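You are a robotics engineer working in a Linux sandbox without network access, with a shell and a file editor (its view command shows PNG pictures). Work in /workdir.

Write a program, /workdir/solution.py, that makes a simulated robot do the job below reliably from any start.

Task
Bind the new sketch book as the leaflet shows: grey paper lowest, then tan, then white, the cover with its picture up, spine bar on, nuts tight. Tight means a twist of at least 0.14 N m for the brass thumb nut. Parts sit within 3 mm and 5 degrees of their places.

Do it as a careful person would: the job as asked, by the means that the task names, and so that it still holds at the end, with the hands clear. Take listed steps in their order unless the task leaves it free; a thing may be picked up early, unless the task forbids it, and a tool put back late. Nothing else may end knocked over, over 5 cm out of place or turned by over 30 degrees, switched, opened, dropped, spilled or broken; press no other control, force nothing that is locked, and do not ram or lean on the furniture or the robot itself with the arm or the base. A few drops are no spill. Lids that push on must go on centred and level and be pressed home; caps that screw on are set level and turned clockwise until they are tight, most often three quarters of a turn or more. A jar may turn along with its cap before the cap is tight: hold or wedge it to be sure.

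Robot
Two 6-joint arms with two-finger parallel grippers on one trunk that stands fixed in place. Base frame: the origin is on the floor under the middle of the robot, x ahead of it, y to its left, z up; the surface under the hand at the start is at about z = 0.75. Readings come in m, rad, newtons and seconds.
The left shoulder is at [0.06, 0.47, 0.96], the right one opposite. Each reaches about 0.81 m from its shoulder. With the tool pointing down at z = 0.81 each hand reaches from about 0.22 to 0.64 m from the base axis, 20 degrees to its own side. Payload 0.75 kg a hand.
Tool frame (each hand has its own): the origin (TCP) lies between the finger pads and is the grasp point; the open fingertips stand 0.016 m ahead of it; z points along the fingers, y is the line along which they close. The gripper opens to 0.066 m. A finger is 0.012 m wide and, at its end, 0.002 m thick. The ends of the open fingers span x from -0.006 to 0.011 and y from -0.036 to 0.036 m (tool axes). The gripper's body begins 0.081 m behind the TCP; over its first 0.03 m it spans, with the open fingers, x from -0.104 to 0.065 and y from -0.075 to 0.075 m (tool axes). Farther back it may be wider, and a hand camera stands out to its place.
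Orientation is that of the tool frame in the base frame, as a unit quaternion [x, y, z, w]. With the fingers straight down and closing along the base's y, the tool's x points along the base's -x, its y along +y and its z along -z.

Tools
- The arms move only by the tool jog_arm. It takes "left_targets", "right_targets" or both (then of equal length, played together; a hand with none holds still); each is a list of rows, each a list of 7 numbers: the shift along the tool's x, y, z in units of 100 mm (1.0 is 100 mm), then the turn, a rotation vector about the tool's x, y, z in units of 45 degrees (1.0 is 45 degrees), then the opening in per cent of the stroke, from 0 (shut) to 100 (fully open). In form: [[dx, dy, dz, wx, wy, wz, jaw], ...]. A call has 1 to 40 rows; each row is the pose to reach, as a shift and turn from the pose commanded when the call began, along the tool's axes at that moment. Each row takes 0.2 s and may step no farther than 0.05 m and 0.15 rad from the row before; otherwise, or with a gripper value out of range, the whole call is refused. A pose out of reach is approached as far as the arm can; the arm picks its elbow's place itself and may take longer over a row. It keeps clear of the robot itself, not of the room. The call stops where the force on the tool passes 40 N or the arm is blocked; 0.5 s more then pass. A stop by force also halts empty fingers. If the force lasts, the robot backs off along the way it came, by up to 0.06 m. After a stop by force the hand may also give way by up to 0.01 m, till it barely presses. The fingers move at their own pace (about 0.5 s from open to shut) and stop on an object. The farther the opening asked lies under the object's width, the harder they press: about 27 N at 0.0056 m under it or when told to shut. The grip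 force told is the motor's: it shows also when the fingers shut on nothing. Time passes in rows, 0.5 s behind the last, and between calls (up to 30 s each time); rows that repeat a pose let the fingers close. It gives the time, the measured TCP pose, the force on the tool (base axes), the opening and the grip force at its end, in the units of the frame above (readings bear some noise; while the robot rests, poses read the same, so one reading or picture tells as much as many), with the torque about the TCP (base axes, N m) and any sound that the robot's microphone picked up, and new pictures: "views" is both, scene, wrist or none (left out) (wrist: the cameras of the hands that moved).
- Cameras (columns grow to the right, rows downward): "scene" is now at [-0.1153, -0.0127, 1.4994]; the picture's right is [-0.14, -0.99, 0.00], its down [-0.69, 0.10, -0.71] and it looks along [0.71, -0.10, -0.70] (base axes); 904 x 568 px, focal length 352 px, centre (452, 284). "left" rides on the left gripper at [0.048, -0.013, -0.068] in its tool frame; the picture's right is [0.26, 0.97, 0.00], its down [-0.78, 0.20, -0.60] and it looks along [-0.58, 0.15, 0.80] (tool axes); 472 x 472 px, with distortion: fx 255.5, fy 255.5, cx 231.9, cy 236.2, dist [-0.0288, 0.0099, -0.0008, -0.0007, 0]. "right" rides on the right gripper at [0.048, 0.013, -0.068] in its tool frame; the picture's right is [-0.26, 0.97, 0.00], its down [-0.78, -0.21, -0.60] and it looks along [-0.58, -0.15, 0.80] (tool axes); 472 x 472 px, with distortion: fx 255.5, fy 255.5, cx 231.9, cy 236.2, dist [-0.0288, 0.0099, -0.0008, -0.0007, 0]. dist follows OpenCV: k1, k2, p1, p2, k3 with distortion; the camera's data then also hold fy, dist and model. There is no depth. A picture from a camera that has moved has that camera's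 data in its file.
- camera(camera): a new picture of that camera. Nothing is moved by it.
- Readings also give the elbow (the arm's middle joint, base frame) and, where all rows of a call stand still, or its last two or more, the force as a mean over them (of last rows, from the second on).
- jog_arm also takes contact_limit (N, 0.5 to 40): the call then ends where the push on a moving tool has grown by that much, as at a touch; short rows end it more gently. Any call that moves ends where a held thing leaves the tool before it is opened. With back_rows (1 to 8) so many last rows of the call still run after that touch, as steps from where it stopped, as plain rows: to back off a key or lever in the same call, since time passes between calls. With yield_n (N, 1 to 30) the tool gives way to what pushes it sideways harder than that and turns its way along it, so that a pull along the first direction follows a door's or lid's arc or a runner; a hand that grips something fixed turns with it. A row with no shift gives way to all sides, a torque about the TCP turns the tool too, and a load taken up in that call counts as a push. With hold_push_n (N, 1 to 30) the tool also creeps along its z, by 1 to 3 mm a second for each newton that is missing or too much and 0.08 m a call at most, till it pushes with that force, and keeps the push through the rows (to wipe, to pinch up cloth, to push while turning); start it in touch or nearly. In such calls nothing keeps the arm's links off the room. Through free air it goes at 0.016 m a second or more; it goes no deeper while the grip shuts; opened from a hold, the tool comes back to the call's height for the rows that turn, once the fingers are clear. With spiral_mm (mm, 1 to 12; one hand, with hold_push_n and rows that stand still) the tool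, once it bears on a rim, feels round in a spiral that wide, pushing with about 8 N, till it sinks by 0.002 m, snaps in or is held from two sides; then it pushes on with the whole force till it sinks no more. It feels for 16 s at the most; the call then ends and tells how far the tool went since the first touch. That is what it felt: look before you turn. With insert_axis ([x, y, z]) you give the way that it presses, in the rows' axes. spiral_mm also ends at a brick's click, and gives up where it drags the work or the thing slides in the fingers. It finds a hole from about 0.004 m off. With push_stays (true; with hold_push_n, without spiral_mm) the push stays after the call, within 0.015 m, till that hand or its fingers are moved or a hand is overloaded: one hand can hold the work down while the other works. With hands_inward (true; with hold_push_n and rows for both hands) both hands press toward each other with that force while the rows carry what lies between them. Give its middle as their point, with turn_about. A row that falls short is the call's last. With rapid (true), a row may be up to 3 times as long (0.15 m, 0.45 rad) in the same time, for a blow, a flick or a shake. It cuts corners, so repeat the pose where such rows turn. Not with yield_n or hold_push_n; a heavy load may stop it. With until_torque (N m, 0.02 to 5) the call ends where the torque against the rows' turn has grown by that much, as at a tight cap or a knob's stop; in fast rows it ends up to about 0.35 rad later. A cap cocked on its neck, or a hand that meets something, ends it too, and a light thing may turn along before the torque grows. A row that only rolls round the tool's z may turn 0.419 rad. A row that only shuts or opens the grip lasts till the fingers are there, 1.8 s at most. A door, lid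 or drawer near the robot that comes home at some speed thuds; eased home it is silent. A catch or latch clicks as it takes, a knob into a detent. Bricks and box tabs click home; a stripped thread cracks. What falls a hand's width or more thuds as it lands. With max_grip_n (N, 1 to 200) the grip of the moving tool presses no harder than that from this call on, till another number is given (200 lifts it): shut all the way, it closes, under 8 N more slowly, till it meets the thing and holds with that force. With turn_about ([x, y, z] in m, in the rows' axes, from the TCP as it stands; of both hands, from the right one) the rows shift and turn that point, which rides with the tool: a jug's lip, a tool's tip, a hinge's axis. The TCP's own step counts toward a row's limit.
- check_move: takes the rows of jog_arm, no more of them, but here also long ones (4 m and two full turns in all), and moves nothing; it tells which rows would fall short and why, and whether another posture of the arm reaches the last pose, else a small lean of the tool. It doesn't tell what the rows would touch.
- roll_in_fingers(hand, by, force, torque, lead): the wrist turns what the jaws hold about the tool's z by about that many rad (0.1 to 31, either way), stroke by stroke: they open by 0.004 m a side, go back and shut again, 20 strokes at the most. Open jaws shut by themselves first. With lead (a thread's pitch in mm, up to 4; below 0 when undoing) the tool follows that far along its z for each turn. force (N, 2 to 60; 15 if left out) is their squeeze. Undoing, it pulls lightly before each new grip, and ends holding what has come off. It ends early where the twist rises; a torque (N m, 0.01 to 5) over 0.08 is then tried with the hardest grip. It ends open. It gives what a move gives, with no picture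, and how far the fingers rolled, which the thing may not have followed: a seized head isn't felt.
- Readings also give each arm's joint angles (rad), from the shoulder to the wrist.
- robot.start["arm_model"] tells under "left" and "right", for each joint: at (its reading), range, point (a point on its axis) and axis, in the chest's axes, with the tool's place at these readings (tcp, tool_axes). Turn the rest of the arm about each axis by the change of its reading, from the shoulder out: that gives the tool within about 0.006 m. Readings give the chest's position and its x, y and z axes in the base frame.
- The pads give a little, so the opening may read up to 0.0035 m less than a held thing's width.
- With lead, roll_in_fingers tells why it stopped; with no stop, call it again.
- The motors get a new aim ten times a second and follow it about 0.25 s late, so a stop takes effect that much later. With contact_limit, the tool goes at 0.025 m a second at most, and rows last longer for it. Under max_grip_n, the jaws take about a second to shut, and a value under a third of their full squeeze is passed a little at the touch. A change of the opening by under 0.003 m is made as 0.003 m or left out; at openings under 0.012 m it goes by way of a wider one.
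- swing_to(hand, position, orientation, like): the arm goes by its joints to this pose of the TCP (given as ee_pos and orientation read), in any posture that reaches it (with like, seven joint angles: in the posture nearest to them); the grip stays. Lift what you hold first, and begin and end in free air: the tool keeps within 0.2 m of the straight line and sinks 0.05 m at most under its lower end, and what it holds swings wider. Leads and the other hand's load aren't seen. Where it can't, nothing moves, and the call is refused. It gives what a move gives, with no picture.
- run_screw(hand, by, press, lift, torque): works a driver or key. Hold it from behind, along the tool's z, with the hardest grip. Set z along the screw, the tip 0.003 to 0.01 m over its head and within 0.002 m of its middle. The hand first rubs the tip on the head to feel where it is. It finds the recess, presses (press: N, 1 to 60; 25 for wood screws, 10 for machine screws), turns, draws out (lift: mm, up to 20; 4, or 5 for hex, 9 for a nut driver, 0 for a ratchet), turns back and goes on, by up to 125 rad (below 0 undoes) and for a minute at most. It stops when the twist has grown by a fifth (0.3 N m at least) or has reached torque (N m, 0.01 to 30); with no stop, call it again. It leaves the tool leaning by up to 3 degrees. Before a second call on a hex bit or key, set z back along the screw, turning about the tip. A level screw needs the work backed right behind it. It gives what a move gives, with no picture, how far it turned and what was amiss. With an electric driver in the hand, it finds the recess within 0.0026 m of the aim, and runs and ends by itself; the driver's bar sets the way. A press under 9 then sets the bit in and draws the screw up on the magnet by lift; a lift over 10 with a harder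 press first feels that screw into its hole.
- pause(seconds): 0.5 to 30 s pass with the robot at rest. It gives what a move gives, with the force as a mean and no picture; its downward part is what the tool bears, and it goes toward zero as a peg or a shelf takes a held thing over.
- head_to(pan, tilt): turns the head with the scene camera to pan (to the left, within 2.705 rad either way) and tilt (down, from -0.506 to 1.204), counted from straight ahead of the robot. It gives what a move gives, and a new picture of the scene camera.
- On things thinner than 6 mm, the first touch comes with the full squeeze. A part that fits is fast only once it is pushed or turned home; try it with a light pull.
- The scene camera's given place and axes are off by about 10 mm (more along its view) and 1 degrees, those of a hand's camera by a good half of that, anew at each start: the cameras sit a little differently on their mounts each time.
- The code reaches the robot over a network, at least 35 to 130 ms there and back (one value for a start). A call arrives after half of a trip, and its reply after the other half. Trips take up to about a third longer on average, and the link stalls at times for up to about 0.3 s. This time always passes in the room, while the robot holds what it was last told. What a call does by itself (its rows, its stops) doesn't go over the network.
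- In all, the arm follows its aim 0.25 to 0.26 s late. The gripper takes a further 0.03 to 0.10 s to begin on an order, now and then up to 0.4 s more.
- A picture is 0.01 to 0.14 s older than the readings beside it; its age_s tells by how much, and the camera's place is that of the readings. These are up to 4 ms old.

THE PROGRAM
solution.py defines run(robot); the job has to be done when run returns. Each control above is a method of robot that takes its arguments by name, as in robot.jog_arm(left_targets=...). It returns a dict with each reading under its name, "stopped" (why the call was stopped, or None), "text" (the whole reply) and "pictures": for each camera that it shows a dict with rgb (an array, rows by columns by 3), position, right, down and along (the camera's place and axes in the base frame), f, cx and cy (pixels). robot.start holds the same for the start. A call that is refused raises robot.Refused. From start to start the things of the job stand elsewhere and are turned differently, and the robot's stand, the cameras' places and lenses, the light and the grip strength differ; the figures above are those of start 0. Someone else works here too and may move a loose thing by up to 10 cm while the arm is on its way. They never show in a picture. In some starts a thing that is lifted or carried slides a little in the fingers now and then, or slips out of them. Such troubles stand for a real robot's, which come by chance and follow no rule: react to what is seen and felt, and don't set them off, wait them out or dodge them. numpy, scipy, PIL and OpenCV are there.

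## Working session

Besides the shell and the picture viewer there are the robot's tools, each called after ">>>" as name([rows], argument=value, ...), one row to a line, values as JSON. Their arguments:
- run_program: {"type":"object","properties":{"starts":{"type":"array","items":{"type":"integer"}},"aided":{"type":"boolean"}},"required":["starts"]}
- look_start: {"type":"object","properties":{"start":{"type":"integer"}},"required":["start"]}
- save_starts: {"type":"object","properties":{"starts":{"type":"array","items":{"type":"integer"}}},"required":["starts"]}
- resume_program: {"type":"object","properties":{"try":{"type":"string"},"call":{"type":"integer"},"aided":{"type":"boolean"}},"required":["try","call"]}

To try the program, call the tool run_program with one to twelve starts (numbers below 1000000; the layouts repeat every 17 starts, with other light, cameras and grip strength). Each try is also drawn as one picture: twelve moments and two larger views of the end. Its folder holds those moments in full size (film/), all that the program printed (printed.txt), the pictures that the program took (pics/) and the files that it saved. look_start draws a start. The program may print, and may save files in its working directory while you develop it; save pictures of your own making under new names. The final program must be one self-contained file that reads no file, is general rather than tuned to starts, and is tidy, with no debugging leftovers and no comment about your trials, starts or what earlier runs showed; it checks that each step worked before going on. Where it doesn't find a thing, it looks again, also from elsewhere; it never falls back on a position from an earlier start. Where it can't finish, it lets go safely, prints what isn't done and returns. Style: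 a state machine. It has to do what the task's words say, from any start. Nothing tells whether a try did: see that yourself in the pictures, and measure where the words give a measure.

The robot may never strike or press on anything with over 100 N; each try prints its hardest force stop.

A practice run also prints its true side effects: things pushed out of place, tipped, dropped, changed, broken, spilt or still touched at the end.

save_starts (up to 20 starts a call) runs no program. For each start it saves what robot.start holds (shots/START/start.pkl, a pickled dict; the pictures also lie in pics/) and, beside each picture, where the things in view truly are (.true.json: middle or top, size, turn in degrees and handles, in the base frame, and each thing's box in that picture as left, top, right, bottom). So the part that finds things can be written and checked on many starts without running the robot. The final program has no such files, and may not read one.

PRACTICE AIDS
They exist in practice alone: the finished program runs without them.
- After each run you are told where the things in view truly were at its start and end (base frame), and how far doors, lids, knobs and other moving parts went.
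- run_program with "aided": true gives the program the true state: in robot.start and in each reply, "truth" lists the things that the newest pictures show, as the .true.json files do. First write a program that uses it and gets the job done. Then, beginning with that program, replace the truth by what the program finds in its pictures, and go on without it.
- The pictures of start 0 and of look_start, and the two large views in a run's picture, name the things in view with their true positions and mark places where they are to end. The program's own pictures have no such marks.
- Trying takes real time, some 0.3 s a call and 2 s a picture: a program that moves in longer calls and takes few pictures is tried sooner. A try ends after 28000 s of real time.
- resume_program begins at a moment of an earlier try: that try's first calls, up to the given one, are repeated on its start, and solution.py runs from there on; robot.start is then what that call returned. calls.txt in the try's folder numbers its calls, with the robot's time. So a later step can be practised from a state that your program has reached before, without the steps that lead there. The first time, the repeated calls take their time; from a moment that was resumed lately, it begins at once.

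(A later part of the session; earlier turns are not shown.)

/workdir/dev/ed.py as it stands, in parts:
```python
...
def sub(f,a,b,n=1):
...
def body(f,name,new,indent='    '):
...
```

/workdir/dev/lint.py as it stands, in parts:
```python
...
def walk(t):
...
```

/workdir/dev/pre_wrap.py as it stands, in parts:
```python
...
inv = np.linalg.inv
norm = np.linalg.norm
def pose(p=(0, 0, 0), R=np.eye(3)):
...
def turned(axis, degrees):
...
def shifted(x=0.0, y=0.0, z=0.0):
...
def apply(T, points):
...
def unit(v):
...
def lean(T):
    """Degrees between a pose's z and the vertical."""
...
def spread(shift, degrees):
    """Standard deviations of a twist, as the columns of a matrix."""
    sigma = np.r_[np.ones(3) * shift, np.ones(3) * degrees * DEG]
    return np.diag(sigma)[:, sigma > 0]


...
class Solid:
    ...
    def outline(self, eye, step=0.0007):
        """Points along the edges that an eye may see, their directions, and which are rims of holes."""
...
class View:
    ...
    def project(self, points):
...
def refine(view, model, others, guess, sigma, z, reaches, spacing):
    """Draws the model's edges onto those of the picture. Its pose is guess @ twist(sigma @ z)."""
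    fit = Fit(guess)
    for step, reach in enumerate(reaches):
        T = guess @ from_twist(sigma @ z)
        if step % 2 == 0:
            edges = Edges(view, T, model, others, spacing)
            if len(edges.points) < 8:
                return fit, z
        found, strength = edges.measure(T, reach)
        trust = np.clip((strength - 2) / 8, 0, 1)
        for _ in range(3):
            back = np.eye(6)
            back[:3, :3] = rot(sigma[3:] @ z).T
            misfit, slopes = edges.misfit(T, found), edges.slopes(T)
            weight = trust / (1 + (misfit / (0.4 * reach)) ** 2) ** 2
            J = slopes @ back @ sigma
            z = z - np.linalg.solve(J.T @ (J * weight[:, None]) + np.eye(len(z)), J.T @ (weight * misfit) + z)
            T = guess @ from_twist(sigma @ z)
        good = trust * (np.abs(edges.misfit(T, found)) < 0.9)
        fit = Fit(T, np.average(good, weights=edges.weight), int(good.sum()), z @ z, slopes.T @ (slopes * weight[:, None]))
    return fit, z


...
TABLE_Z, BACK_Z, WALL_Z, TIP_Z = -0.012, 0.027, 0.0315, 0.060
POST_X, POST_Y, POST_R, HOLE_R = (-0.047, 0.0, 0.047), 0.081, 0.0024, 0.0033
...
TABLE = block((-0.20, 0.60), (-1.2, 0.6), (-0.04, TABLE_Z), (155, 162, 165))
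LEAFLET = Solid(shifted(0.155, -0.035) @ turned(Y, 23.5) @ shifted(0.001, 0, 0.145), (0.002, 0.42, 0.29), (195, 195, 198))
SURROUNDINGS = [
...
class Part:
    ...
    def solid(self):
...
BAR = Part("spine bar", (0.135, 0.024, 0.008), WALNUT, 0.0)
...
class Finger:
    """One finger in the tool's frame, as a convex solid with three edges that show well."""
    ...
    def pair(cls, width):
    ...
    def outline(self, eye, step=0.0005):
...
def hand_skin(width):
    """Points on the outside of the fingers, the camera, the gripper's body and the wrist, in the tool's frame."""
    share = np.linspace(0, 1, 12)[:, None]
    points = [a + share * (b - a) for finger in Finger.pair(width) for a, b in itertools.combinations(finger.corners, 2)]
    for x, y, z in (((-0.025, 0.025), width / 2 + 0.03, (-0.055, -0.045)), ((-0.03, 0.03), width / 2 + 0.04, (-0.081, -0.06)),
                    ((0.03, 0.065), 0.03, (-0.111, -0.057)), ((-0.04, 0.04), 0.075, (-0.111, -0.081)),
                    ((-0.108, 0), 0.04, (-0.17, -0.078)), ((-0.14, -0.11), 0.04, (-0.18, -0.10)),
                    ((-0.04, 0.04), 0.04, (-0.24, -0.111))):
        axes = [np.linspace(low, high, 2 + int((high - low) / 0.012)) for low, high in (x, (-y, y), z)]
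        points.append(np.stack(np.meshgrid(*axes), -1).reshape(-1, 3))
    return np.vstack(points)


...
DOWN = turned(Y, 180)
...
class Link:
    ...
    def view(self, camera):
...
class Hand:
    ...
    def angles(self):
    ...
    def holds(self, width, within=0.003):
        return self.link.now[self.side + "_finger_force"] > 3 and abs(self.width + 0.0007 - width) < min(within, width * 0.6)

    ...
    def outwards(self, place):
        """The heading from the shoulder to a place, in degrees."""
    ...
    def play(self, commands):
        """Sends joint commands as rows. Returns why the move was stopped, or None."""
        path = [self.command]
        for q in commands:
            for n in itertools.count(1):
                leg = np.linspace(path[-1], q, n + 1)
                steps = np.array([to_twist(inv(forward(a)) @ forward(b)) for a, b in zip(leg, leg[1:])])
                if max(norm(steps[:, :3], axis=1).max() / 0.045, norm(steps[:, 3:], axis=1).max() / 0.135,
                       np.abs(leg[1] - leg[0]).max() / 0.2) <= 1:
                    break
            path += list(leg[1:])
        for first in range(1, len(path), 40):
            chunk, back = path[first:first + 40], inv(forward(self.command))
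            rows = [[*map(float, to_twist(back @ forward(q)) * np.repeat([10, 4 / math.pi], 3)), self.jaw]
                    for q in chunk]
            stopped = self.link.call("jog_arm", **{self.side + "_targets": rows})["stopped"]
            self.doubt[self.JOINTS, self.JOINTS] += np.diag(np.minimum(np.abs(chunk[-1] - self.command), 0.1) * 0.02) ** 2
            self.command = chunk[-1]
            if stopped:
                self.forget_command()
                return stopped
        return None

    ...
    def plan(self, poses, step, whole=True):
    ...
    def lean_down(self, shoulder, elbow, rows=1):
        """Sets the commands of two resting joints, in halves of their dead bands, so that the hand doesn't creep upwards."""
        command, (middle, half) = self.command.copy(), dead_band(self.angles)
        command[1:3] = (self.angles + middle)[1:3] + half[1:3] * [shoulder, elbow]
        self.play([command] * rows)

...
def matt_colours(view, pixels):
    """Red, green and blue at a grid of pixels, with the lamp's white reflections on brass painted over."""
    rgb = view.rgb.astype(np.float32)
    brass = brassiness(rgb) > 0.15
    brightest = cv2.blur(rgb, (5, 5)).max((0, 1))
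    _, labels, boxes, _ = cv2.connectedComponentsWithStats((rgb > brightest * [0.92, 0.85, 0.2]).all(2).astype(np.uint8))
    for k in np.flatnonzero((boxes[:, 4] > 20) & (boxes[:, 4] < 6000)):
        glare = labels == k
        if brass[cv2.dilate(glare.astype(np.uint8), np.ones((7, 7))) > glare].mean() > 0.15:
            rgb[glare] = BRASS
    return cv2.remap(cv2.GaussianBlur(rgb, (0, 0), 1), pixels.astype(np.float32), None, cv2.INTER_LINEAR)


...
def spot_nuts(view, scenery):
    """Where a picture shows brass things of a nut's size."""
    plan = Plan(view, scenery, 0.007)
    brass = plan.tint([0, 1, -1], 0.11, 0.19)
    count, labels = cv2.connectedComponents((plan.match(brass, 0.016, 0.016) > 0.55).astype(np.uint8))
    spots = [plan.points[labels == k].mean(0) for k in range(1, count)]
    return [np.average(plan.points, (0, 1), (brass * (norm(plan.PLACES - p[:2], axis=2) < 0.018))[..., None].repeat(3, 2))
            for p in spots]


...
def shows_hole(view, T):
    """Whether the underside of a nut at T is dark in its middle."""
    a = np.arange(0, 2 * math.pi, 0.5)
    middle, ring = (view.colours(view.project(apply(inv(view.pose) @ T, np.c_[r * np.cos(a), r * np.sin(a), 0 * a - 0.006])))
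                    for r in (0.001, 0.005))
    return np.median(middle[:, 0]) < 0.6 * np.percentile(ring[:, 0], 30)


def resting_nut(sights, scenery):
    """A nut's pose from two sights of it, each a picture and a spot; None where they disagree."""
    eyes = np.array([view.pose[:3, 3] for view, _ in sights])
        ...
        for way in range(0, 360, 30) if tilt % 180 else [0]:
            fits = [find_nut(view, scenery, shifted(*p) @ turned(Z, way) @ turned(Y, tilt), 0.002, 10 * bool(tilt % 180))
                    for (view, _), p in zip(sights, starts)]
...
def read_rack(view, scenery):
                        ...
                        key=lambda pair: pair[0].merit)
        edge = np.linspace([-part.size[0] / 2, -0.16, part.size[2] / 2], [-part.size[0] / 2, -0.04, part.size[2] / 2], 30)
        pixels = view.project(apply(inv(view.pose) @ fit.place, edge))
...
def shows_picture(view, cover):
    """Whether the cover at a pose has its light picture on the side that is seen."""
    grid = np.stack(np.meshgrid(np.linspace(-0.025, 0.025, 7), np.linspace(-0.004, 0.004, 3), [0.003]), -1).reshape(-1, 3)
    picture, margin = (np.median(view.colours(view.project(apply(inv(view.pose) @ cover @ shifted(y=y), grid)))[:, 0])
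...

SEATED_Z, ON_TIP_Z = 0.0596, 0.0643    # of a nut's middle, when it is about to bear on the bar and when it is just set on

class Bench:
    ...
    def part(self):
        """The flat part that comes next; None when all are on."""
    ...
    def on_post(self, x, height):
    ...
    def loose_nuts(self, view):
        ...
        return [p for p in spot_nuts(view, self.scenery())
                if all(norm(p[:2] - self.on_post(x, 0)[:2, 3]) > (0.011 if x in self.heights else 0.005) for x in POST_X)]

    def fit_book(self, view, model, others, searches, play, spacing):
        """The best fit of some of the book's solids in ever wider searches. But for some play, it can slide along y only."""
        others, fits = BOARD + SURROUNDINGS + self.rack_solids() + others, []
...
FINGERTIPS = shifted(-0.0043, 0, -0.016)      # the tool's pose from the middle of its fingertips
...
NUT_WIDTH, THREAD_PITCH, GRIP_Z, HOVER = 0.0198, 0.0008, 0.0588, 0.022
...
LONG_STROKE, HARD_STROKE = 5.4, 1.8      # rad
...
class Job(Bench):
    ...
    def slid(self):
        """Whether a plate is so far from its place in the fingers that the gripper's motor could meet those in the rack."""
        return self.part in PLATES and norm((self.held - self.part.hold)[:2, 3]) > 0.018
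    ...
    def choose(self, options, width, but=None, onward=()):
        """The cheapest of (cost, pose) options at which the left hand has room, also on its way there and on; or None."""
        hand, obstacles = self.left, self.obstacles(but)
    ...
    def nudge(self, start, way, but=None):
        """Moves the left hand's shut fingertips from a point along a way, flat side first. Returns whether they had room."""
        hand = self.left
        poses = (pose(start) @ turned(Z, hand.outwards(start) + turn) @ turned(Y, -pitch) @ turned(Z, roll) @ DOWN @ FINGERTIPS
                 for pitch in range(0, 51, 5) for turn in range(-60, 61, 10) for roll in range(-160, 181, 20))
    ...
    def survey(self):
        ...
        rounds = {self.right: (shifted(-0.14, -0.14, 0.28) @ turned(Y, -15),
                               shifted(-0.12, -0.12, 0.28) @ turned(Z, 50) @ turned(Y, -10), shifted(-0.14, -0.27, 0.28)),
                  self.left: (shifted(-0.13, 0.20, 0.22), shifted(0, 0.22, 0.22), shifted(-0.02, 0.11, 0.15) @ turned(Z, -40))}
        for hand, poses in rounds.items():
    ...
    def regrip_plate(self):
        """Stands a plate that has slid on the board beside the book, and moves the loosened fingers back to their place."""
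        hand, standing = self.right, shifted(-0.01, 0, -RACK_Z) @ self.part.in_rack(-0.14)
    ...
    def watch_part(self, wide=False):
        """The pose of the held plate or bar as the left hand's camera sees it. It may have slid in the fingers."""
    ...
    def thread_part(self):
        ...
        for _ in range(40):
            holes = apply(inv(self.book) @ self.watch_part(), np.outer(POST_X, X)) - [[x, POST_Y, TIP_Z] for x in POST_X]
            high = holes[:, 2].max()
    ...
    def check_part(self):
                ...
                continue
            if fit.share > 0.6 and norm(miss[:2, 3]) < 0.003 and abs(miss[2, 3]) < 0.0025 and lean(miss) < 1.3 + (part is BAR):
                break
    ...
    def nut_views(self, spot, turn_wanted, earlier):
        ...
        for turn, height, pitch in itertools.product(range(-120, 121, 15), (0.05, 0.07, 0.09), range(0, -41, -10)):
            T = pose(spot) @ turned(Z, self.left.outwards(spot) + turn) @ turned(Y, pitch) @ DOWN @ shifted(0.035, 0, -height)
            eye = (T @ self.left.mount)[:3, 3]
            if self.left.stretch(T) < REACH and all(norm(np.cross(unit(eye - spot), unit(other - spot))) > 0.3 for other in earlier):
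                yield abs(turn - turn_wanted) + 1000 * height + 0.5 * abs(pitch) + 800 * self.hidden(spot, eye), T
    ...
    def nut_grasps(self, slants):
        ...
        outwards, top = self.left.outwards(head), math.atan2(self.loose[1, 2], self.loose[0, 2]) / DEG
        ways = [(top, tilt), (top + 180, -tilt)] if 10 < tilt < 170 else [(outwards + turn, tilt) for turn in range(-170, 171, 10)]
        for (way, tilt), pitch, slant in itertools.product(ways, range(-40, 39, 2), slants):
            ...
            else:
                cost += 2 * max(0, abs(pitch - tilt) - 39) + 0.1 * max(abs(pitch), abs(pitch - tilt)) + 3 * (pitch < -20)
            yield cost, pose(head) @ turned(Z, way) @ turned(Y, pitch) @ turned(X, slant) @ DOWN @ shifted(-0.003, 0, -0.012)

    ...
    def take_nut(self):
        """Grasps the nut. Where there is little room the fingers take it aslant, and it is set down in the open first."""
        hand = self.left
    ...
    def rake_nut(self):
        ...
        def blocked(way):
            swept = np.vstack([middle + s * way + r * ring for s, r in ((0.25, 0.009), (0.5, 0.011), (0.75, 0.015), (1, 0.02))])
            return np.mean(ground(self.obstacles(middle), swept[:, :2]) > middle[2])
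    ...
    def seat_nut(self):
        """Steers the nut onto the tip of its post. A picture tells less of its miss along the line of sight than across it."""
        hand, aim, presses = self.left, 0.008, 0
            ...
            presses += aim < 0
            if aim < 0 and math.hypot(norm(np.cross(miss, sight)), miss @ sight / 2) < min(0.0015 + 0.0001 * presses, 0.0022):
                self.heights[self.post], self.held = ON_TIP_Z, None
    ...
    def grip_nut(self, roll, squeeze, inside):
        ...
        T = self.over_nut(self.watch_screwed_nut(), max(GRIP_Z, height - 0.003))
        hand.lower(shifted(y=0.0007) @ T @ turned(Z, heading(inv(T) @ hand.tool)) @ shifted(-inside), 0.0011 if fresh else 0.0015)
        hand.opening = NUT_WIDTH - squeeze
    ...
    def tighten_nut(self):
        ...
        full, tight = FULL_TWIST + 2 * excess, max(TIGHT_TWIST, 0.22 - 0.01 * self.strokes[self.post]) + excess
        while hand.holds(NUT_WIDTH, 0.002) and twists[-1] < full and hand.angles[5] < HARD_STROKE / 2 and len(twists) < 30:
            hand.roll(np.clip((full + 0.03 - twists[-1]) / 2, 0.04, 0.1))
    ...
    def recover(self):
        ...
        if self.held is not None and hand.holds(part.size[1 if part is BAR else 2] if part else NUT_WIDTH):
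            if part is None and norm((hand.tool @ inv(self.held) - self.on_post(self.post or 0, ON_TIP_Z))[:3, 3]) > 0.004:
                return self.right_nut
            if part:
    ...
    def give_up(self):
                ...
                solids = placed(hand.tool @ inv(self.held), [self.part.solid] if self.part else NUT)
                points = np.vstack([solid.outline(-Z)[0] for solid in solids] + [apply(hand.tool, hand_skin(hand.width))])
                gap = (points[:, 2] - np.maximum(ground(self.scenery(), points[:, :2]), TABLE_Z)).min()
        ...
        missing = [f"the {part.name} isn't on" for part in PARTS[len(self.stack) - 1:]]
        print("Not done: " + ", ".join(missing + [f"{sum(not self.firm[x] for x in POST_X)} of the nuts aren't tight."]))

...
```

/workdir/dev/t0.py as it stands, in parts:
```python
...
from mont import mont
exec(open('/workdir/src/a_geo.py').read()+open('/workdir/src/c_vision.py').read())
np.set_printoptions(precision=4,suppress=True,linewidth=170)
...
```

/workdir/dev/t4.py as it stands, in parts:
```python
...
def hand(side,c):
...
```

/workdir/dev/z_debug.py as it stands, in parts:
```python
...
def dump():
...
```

```bash
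cd /workdir && cat > /tmp/wrap.py <<'E'
exec(open('dev/ed.py').read())
def brk(f,a,b,indent):
    """line break between a and b (which were separated by one space)"""
    sub(f,a+' '+b,a+'\n'+' '*indent+b)
brk('c_vision.py',"int(good.sum()), z @ z,","slopes.T @ (slopes * weight[:, None]))",18)
brk('d_model.py',"shifted(0.001, 0, 0.145),","(0.002, 0.42, 0.29), (195, 195, 198))",16)
brk('d_model.py',"points = [a + share * (b - a) for finger in Finger.pair(width)","for a, b in itertools",14)
brk('d_model.py',"width / 2 + 0.03, (-0.055, -0.045)),","((-0.03, 0.03)",20)
sub('e_hand.py','''        return self.link.now[self.side + "_finger_force"] > 3 and abs(self.width + 0.0007 - width) < min(within, width * 0.6)''',
'''        return (self.link.now[self.side + "_finger_force"] > 3
                and abs(self.width + 0.0007 - width) < min(within, width * 0.6))''')
sub('e_hand.py','''np.diag(np.minimum(np.abs(chunk[-1] - self.command), 0.1) * 0.02) ** 2''','''np.diag(
                np.minimum(np.abs(chunk[-1] - self.command), 0.1) * 0.02) ** 2''')
sub('e_hand.py','''"""Sets the commands of two resting joints, in halves of their dead bands, so that the hand doesn't creep upwards."""''',
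'''"""Sets two resting joints' commands, in halves of their dead bands, so that the hand doesn't creep upwards."""''')
sub('f_search.py','''cv2.connectedComponentsWithStats((rgb > brightest''','''cv2.connectedComponentsWithStats(
        (rgb > brightest''')
brk('f_search.py',"return [np.average(plan.points, (0, 1),","(brass * (norm",23)
sub('f_search.py','''view.project(apply(inv(view.pose) @ T, np.c_[r * np.cos(a), r * np.sin(a), 0 * a - 0.006])))''','''view.project(apply(inv(view.pose) @ T,
                                                    np.c_[r * np.cos(a), r * np.sin(a), 0 * a - 0.006])))''')
brk('f_search.py',"shifted(*p) @ turned(Z, way) @ turned(Y, tilt),","0.002, 10 * bool(tilt % 180))",29)
brk('f_search.py',"np.linspace([-part.size[0] / 2, -0.16, part.size[2] / 2],","[-part.size[0] / 2, -0.04",27)
brk('f_search.py',"np.stack(np.meshgrid(np.linspace(-0.025, 0.025, 7),","np.linspace(-0.004, 0.004, 3)",32)
sub('g_bench.py','''SEATED_Z, ON_TIP_Z = 0.0596, 0.0643    # of a nut's middle, when it is about to bear on the bar and when it is just set on''',
'''SEATED_Z, ON_TIP_Z = 0.0596, 0.0643    # of a nut's middle: about to bear on the bar, and just set on its post''')
brk('g_bench.py',"(0.011 if x in self.heights else 0.005)","for x in POST_X)]",23)
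sub('g_bench.py','''"""The best fit of some of the book's solids in ever wider searches. But for some play, it can slide along y only."""''',
'''"""The best fit of some of the book's solids in ever wider searches. But for play, it slides along y only."""''')
sub('h_job.py','''"""Whether a plate is so far from its place in the fingers that the gripper's motor could meet those in the rack."""''',
'''"""Whether a plate has slid so far in the fingers that the gripper's motor could meet those in the rack."""''')
sub('h_job.py','''"""The cheapest of (cost, pose) options at which the left hand has room, also on its way there and on; or None."""''',
'''"""The cheapest of (cost, pose) options where the left hand has room, also on its way there and on; or None."""''')
sub('h_job.py','''"""Moves the left hand's shut fingertips from a point along a way, flat side first. Returns whether they had room."""''',
'''"""Moves the left hand's shut fingertips from a point along a way, flat side first. False without room."""''')
brk('h_job.py',"poses = (pose(start) @ turned(Z, hand.outwards(start) + turn) @ turned(Y, -pitch)","@ turned(Z, roll) @ DOWN @ FINGERTIPS",17)
brk('h_job.py',"@ turned(Z, 50) @ turned(Y, -10),","shifted(-0.14, -0.27, 0.28)),",31)
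brk('h_job.py',"shifted(0, 0.22, 0.22),","shifted(-0.02, 0.11, 0.15) @",30)
sub('h_job.py','''"""Stands a plate that has slid on the board beside the book, and moves the loosened fingers back to their place."""''',
'''"""Stands a plate that has slid on the board beside the book, and takes it again at the right place."""''')
sub('h_job.py','''holes = apply(inv(self.book) @ self.watch_part(), np.outer(POST_X, X)) - [[x, POST_Y, TIP_Z] for x in POST_X]''',
'''holes = (apply(inv(self.book) @ self.watch_part(), np.outer(POST_X, X))
                     - [[x, POST_Y, TIP_Z] for x in POST_X])''')
sub('h_job.py','''if fit.share > 0.6 and norm(miss[:2, 3]) < 0.003 and abs(miss[2, 3]) < 0.0025 and lean(miss) < 1.3 + (part is BAR):''',
'''if (fit.share > 0.6 and norm(miss[:2, 3]) < 0.003 and abs(miss[2, 3]) < 0.0025
                    and lean(miss) < 1.3 + (part is BAR)):''')
sub('h_job.py','''T = pose(spot) @ turned(Z, self.left.outwards(spot) + turn) @ turned(Y, pitch) @ DOWN @ shifted(0.035, 0, -height)''',
'''T = (pose(spot) @ turned(Z, self.left.outwards(spot) + turn) @ turned(Y, pitch) @ DOWN
                 @ shifted(0.035, 0, -height))''')
brk('h_job.py',"all(norm(np.cross(unit(eye - spot), unit(other - spot))) > 0.3","for other in earlier):",52)
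sub('h_job.py','''ways = [(top, tilt), (top + 180, -tilt)] if 10 < tilt < 170 else [(outwards + turn, tilt) for turn in range(-170, 171, 10)]''',
'''ways = ([(top, tilt), (top + 180, -tilt)] if 10 < tilt < 170
                else [(outwards + turn, tilt) for turn in range(-170, 171, 10)])''')
sub('h_job.py','''cost += 2 * max(0, abs(pitch - tilt) - 39) + 0.1 * max(abs(pitch), abs(pitch - tilt)) + 3 * (pitch < -20)''',
'''cost += (2 * max(0, abs(pitch - tilt) - 39) + 0.1 * max(abs(pitch), abs(pitch - tilt))
                         + 3 * (pitch < -20))''')
sub('h_job.py','''yield cost, pose(head) @ turned(Z, way) @ turned(Y, pitch) @ turned(X, slant) @ DOWN @ shifted(-0.003, 0, -0.012)''',
'''yield cost, (pose(head) @ turned(Z, way) @ turned(Y, pitch) @ turned(X, slant) @ DOWN
                         @ shifted(-0.003, 0, -0.012))''')
sub('h_job.py','''"""Grasps the nut. Where there is little room the fingers take it aslant, and it is set down in the open first."""''',
'''"""Grasps the nut. With little room the fingers take it aslant, and it is set down in the open first."""''')
brk('h_job.py',"swept = np.vstack([middle + s * way + r * ring","for s, r in",31)
sub('h_job.py','''"""Steers the nut onto the tip of its post. A picture tells less of its miss along the line of sight than across it."""''',
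'''"""Steers the nut onto the tip of its post. A picture tells its miss best across the line of sight."""''')
sub('h_job.py','''if aim < 0 and math.hypot(norm(np.cross(miss, sight)), miss @ sight / 2) < min(0.0015 + 0.0001 * presses, 0.0022):''',
'''if aim < 0 and (math.hypot(norm(np.cross(miss, sight)), miss @ sight / 2)
                            < min(0.0015 + 0.0001 * presses, 0.0022)):''')
brk('h_job.py',"@ shifted(-inside),","0.0011 if fresh else 0.0015)",19)
sub('h_job.py','''while hand.holds(NUT_WIDTH, 0.002) and twists[-1] < full and hand.angles[5] < HARD_STROKE / 2 and len(twists) < 30:''',
'''while (hand.holds(NUT_WIDTH, 0.002) and twists[-1] < full and hand.angles[5] < HARD_STROKE / 2
               and len(twists) < 30):''')
sub('h_job.py','''norm((hand.tool @ inv(self.held) - self.on_post(self.post or 0, ON_TIP_Z))[:3, 3]) > 0.004:''',
'''norm((hand.tool @ inv(self.held)
                                      - self.on_post(self.post or 0, ON_TIP_Z))[:3, 3]) > 0.004:''')
brk('h_job.py',"np.vstack([solid.outline(-Z)[0] for solid in solids]","+ [apply(hand.tool",35)
brk('h_job.py','''print("Not done: "''','''+ ", ".join(missing''',14)
s=open('src/g_bench.py').read()
open('src/g_bench.py','w').write(s.rstrip('\n')+'\n\n\n')
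E
python /tmp/wrap.py && python dev/build.py | tail -3 && python - <<'E'
import ast
def strip(p):
    t=ast.parse(open(p).read())
    for n in ast.walk(t):
        if isinstance(n,(ast.FunctionDef,ast.ClassDef,ast.Module)) and n.body and isinstance(n.body[0],ast.Expr) and isinstance(getattr(n.body[0],'value',None),ast.Constant):
            n.body[0].value.value=''
    return ast.dump(t)
print('same program:',strip('/workdir/solution.py')==strip('/workdir/dev/pre_wrap.py'))
E
awk 'length>120' solution.py; grep -n -B3 "^# -------" solution.py | head -50; grep -n -i "start [0-9]\|trial\|debug\|truth\|open(" solution.py; grep -n "print(" solution.py; cp solution.py dev/final_v2.py
```

```text
unused: ['run']
unused attrs: []
1921 lines; longest 120 ; over 125: 0
same program: True
15-from scipy.spatial import ConvexHull
16-from scipy.spatial.transform import Rotation
17-
18:# ---------------------------------------------------------------- geometry
--
97-    return A
98-
99-
100:# ------------------------------------------------------------------ vision
--
388-    return fit
389-
390-
391:# ------------------------------------------------------------------ the kit
--
516-    return np.vstack(points)
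517-
518-
519:# ------------------------------------------------------------------ the arms
--
890-        self.play([self.command] * rows)
891-
892-
893:# ------------------------------------------------------------------ searching
--
1057-    return fit.place if fit.share > least and brass > 0.12 and norm((fit.place - guess)[:2, 3]) < 0.006 else None
1058-
1059-
1060:# ------------------------------------------------------------------ the work
--
1173-            self.book = fit.place
1174-
1175-
1176:# ------------------------------------------------------------------ the job
378:    trials = [refine(view, model, others, guess, sigma, z, (5, 4, 3, 2), 2 * spacing) for z in starts]
379:    z = max(trials, key=lambda trial: trial[0].merit)[1]
1233:                print(f"{state.__name__}: {trouble}")
1517:            print("The cover's picture isn't up.")
1871:        print("The sketch book is bound.")
1913:            print(f"give_up: {trouble}")
1915:        print("Not done: "
```

```bash
cd /workdir && sed -i 's/trials = \[refine/refined = [refine/; s/z = max(trials, key=lambda trial: trial\[0\].merit)\[1\]/z = max(refined, key=lambda pair: pair[0].merit)[1]/' src/c_vision.py && python dev/build.py | tail -1 && grep -n "refined" solution.py && cp solution.py dev/final_v2.py && md5sum solution.py
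```

```text
1921 lines; longest 120 ; over 125: 0
378:    refined = [refine(view, model, others, guess, sigma, z, (5, 4, 3, 2), 2 * spacing) for z in starts]
379:    z = max(refined, key=lambda pair: pair[0].merit)[1]
5663b2a5bbe0867417d41ea63dd9834a  solution.py
```

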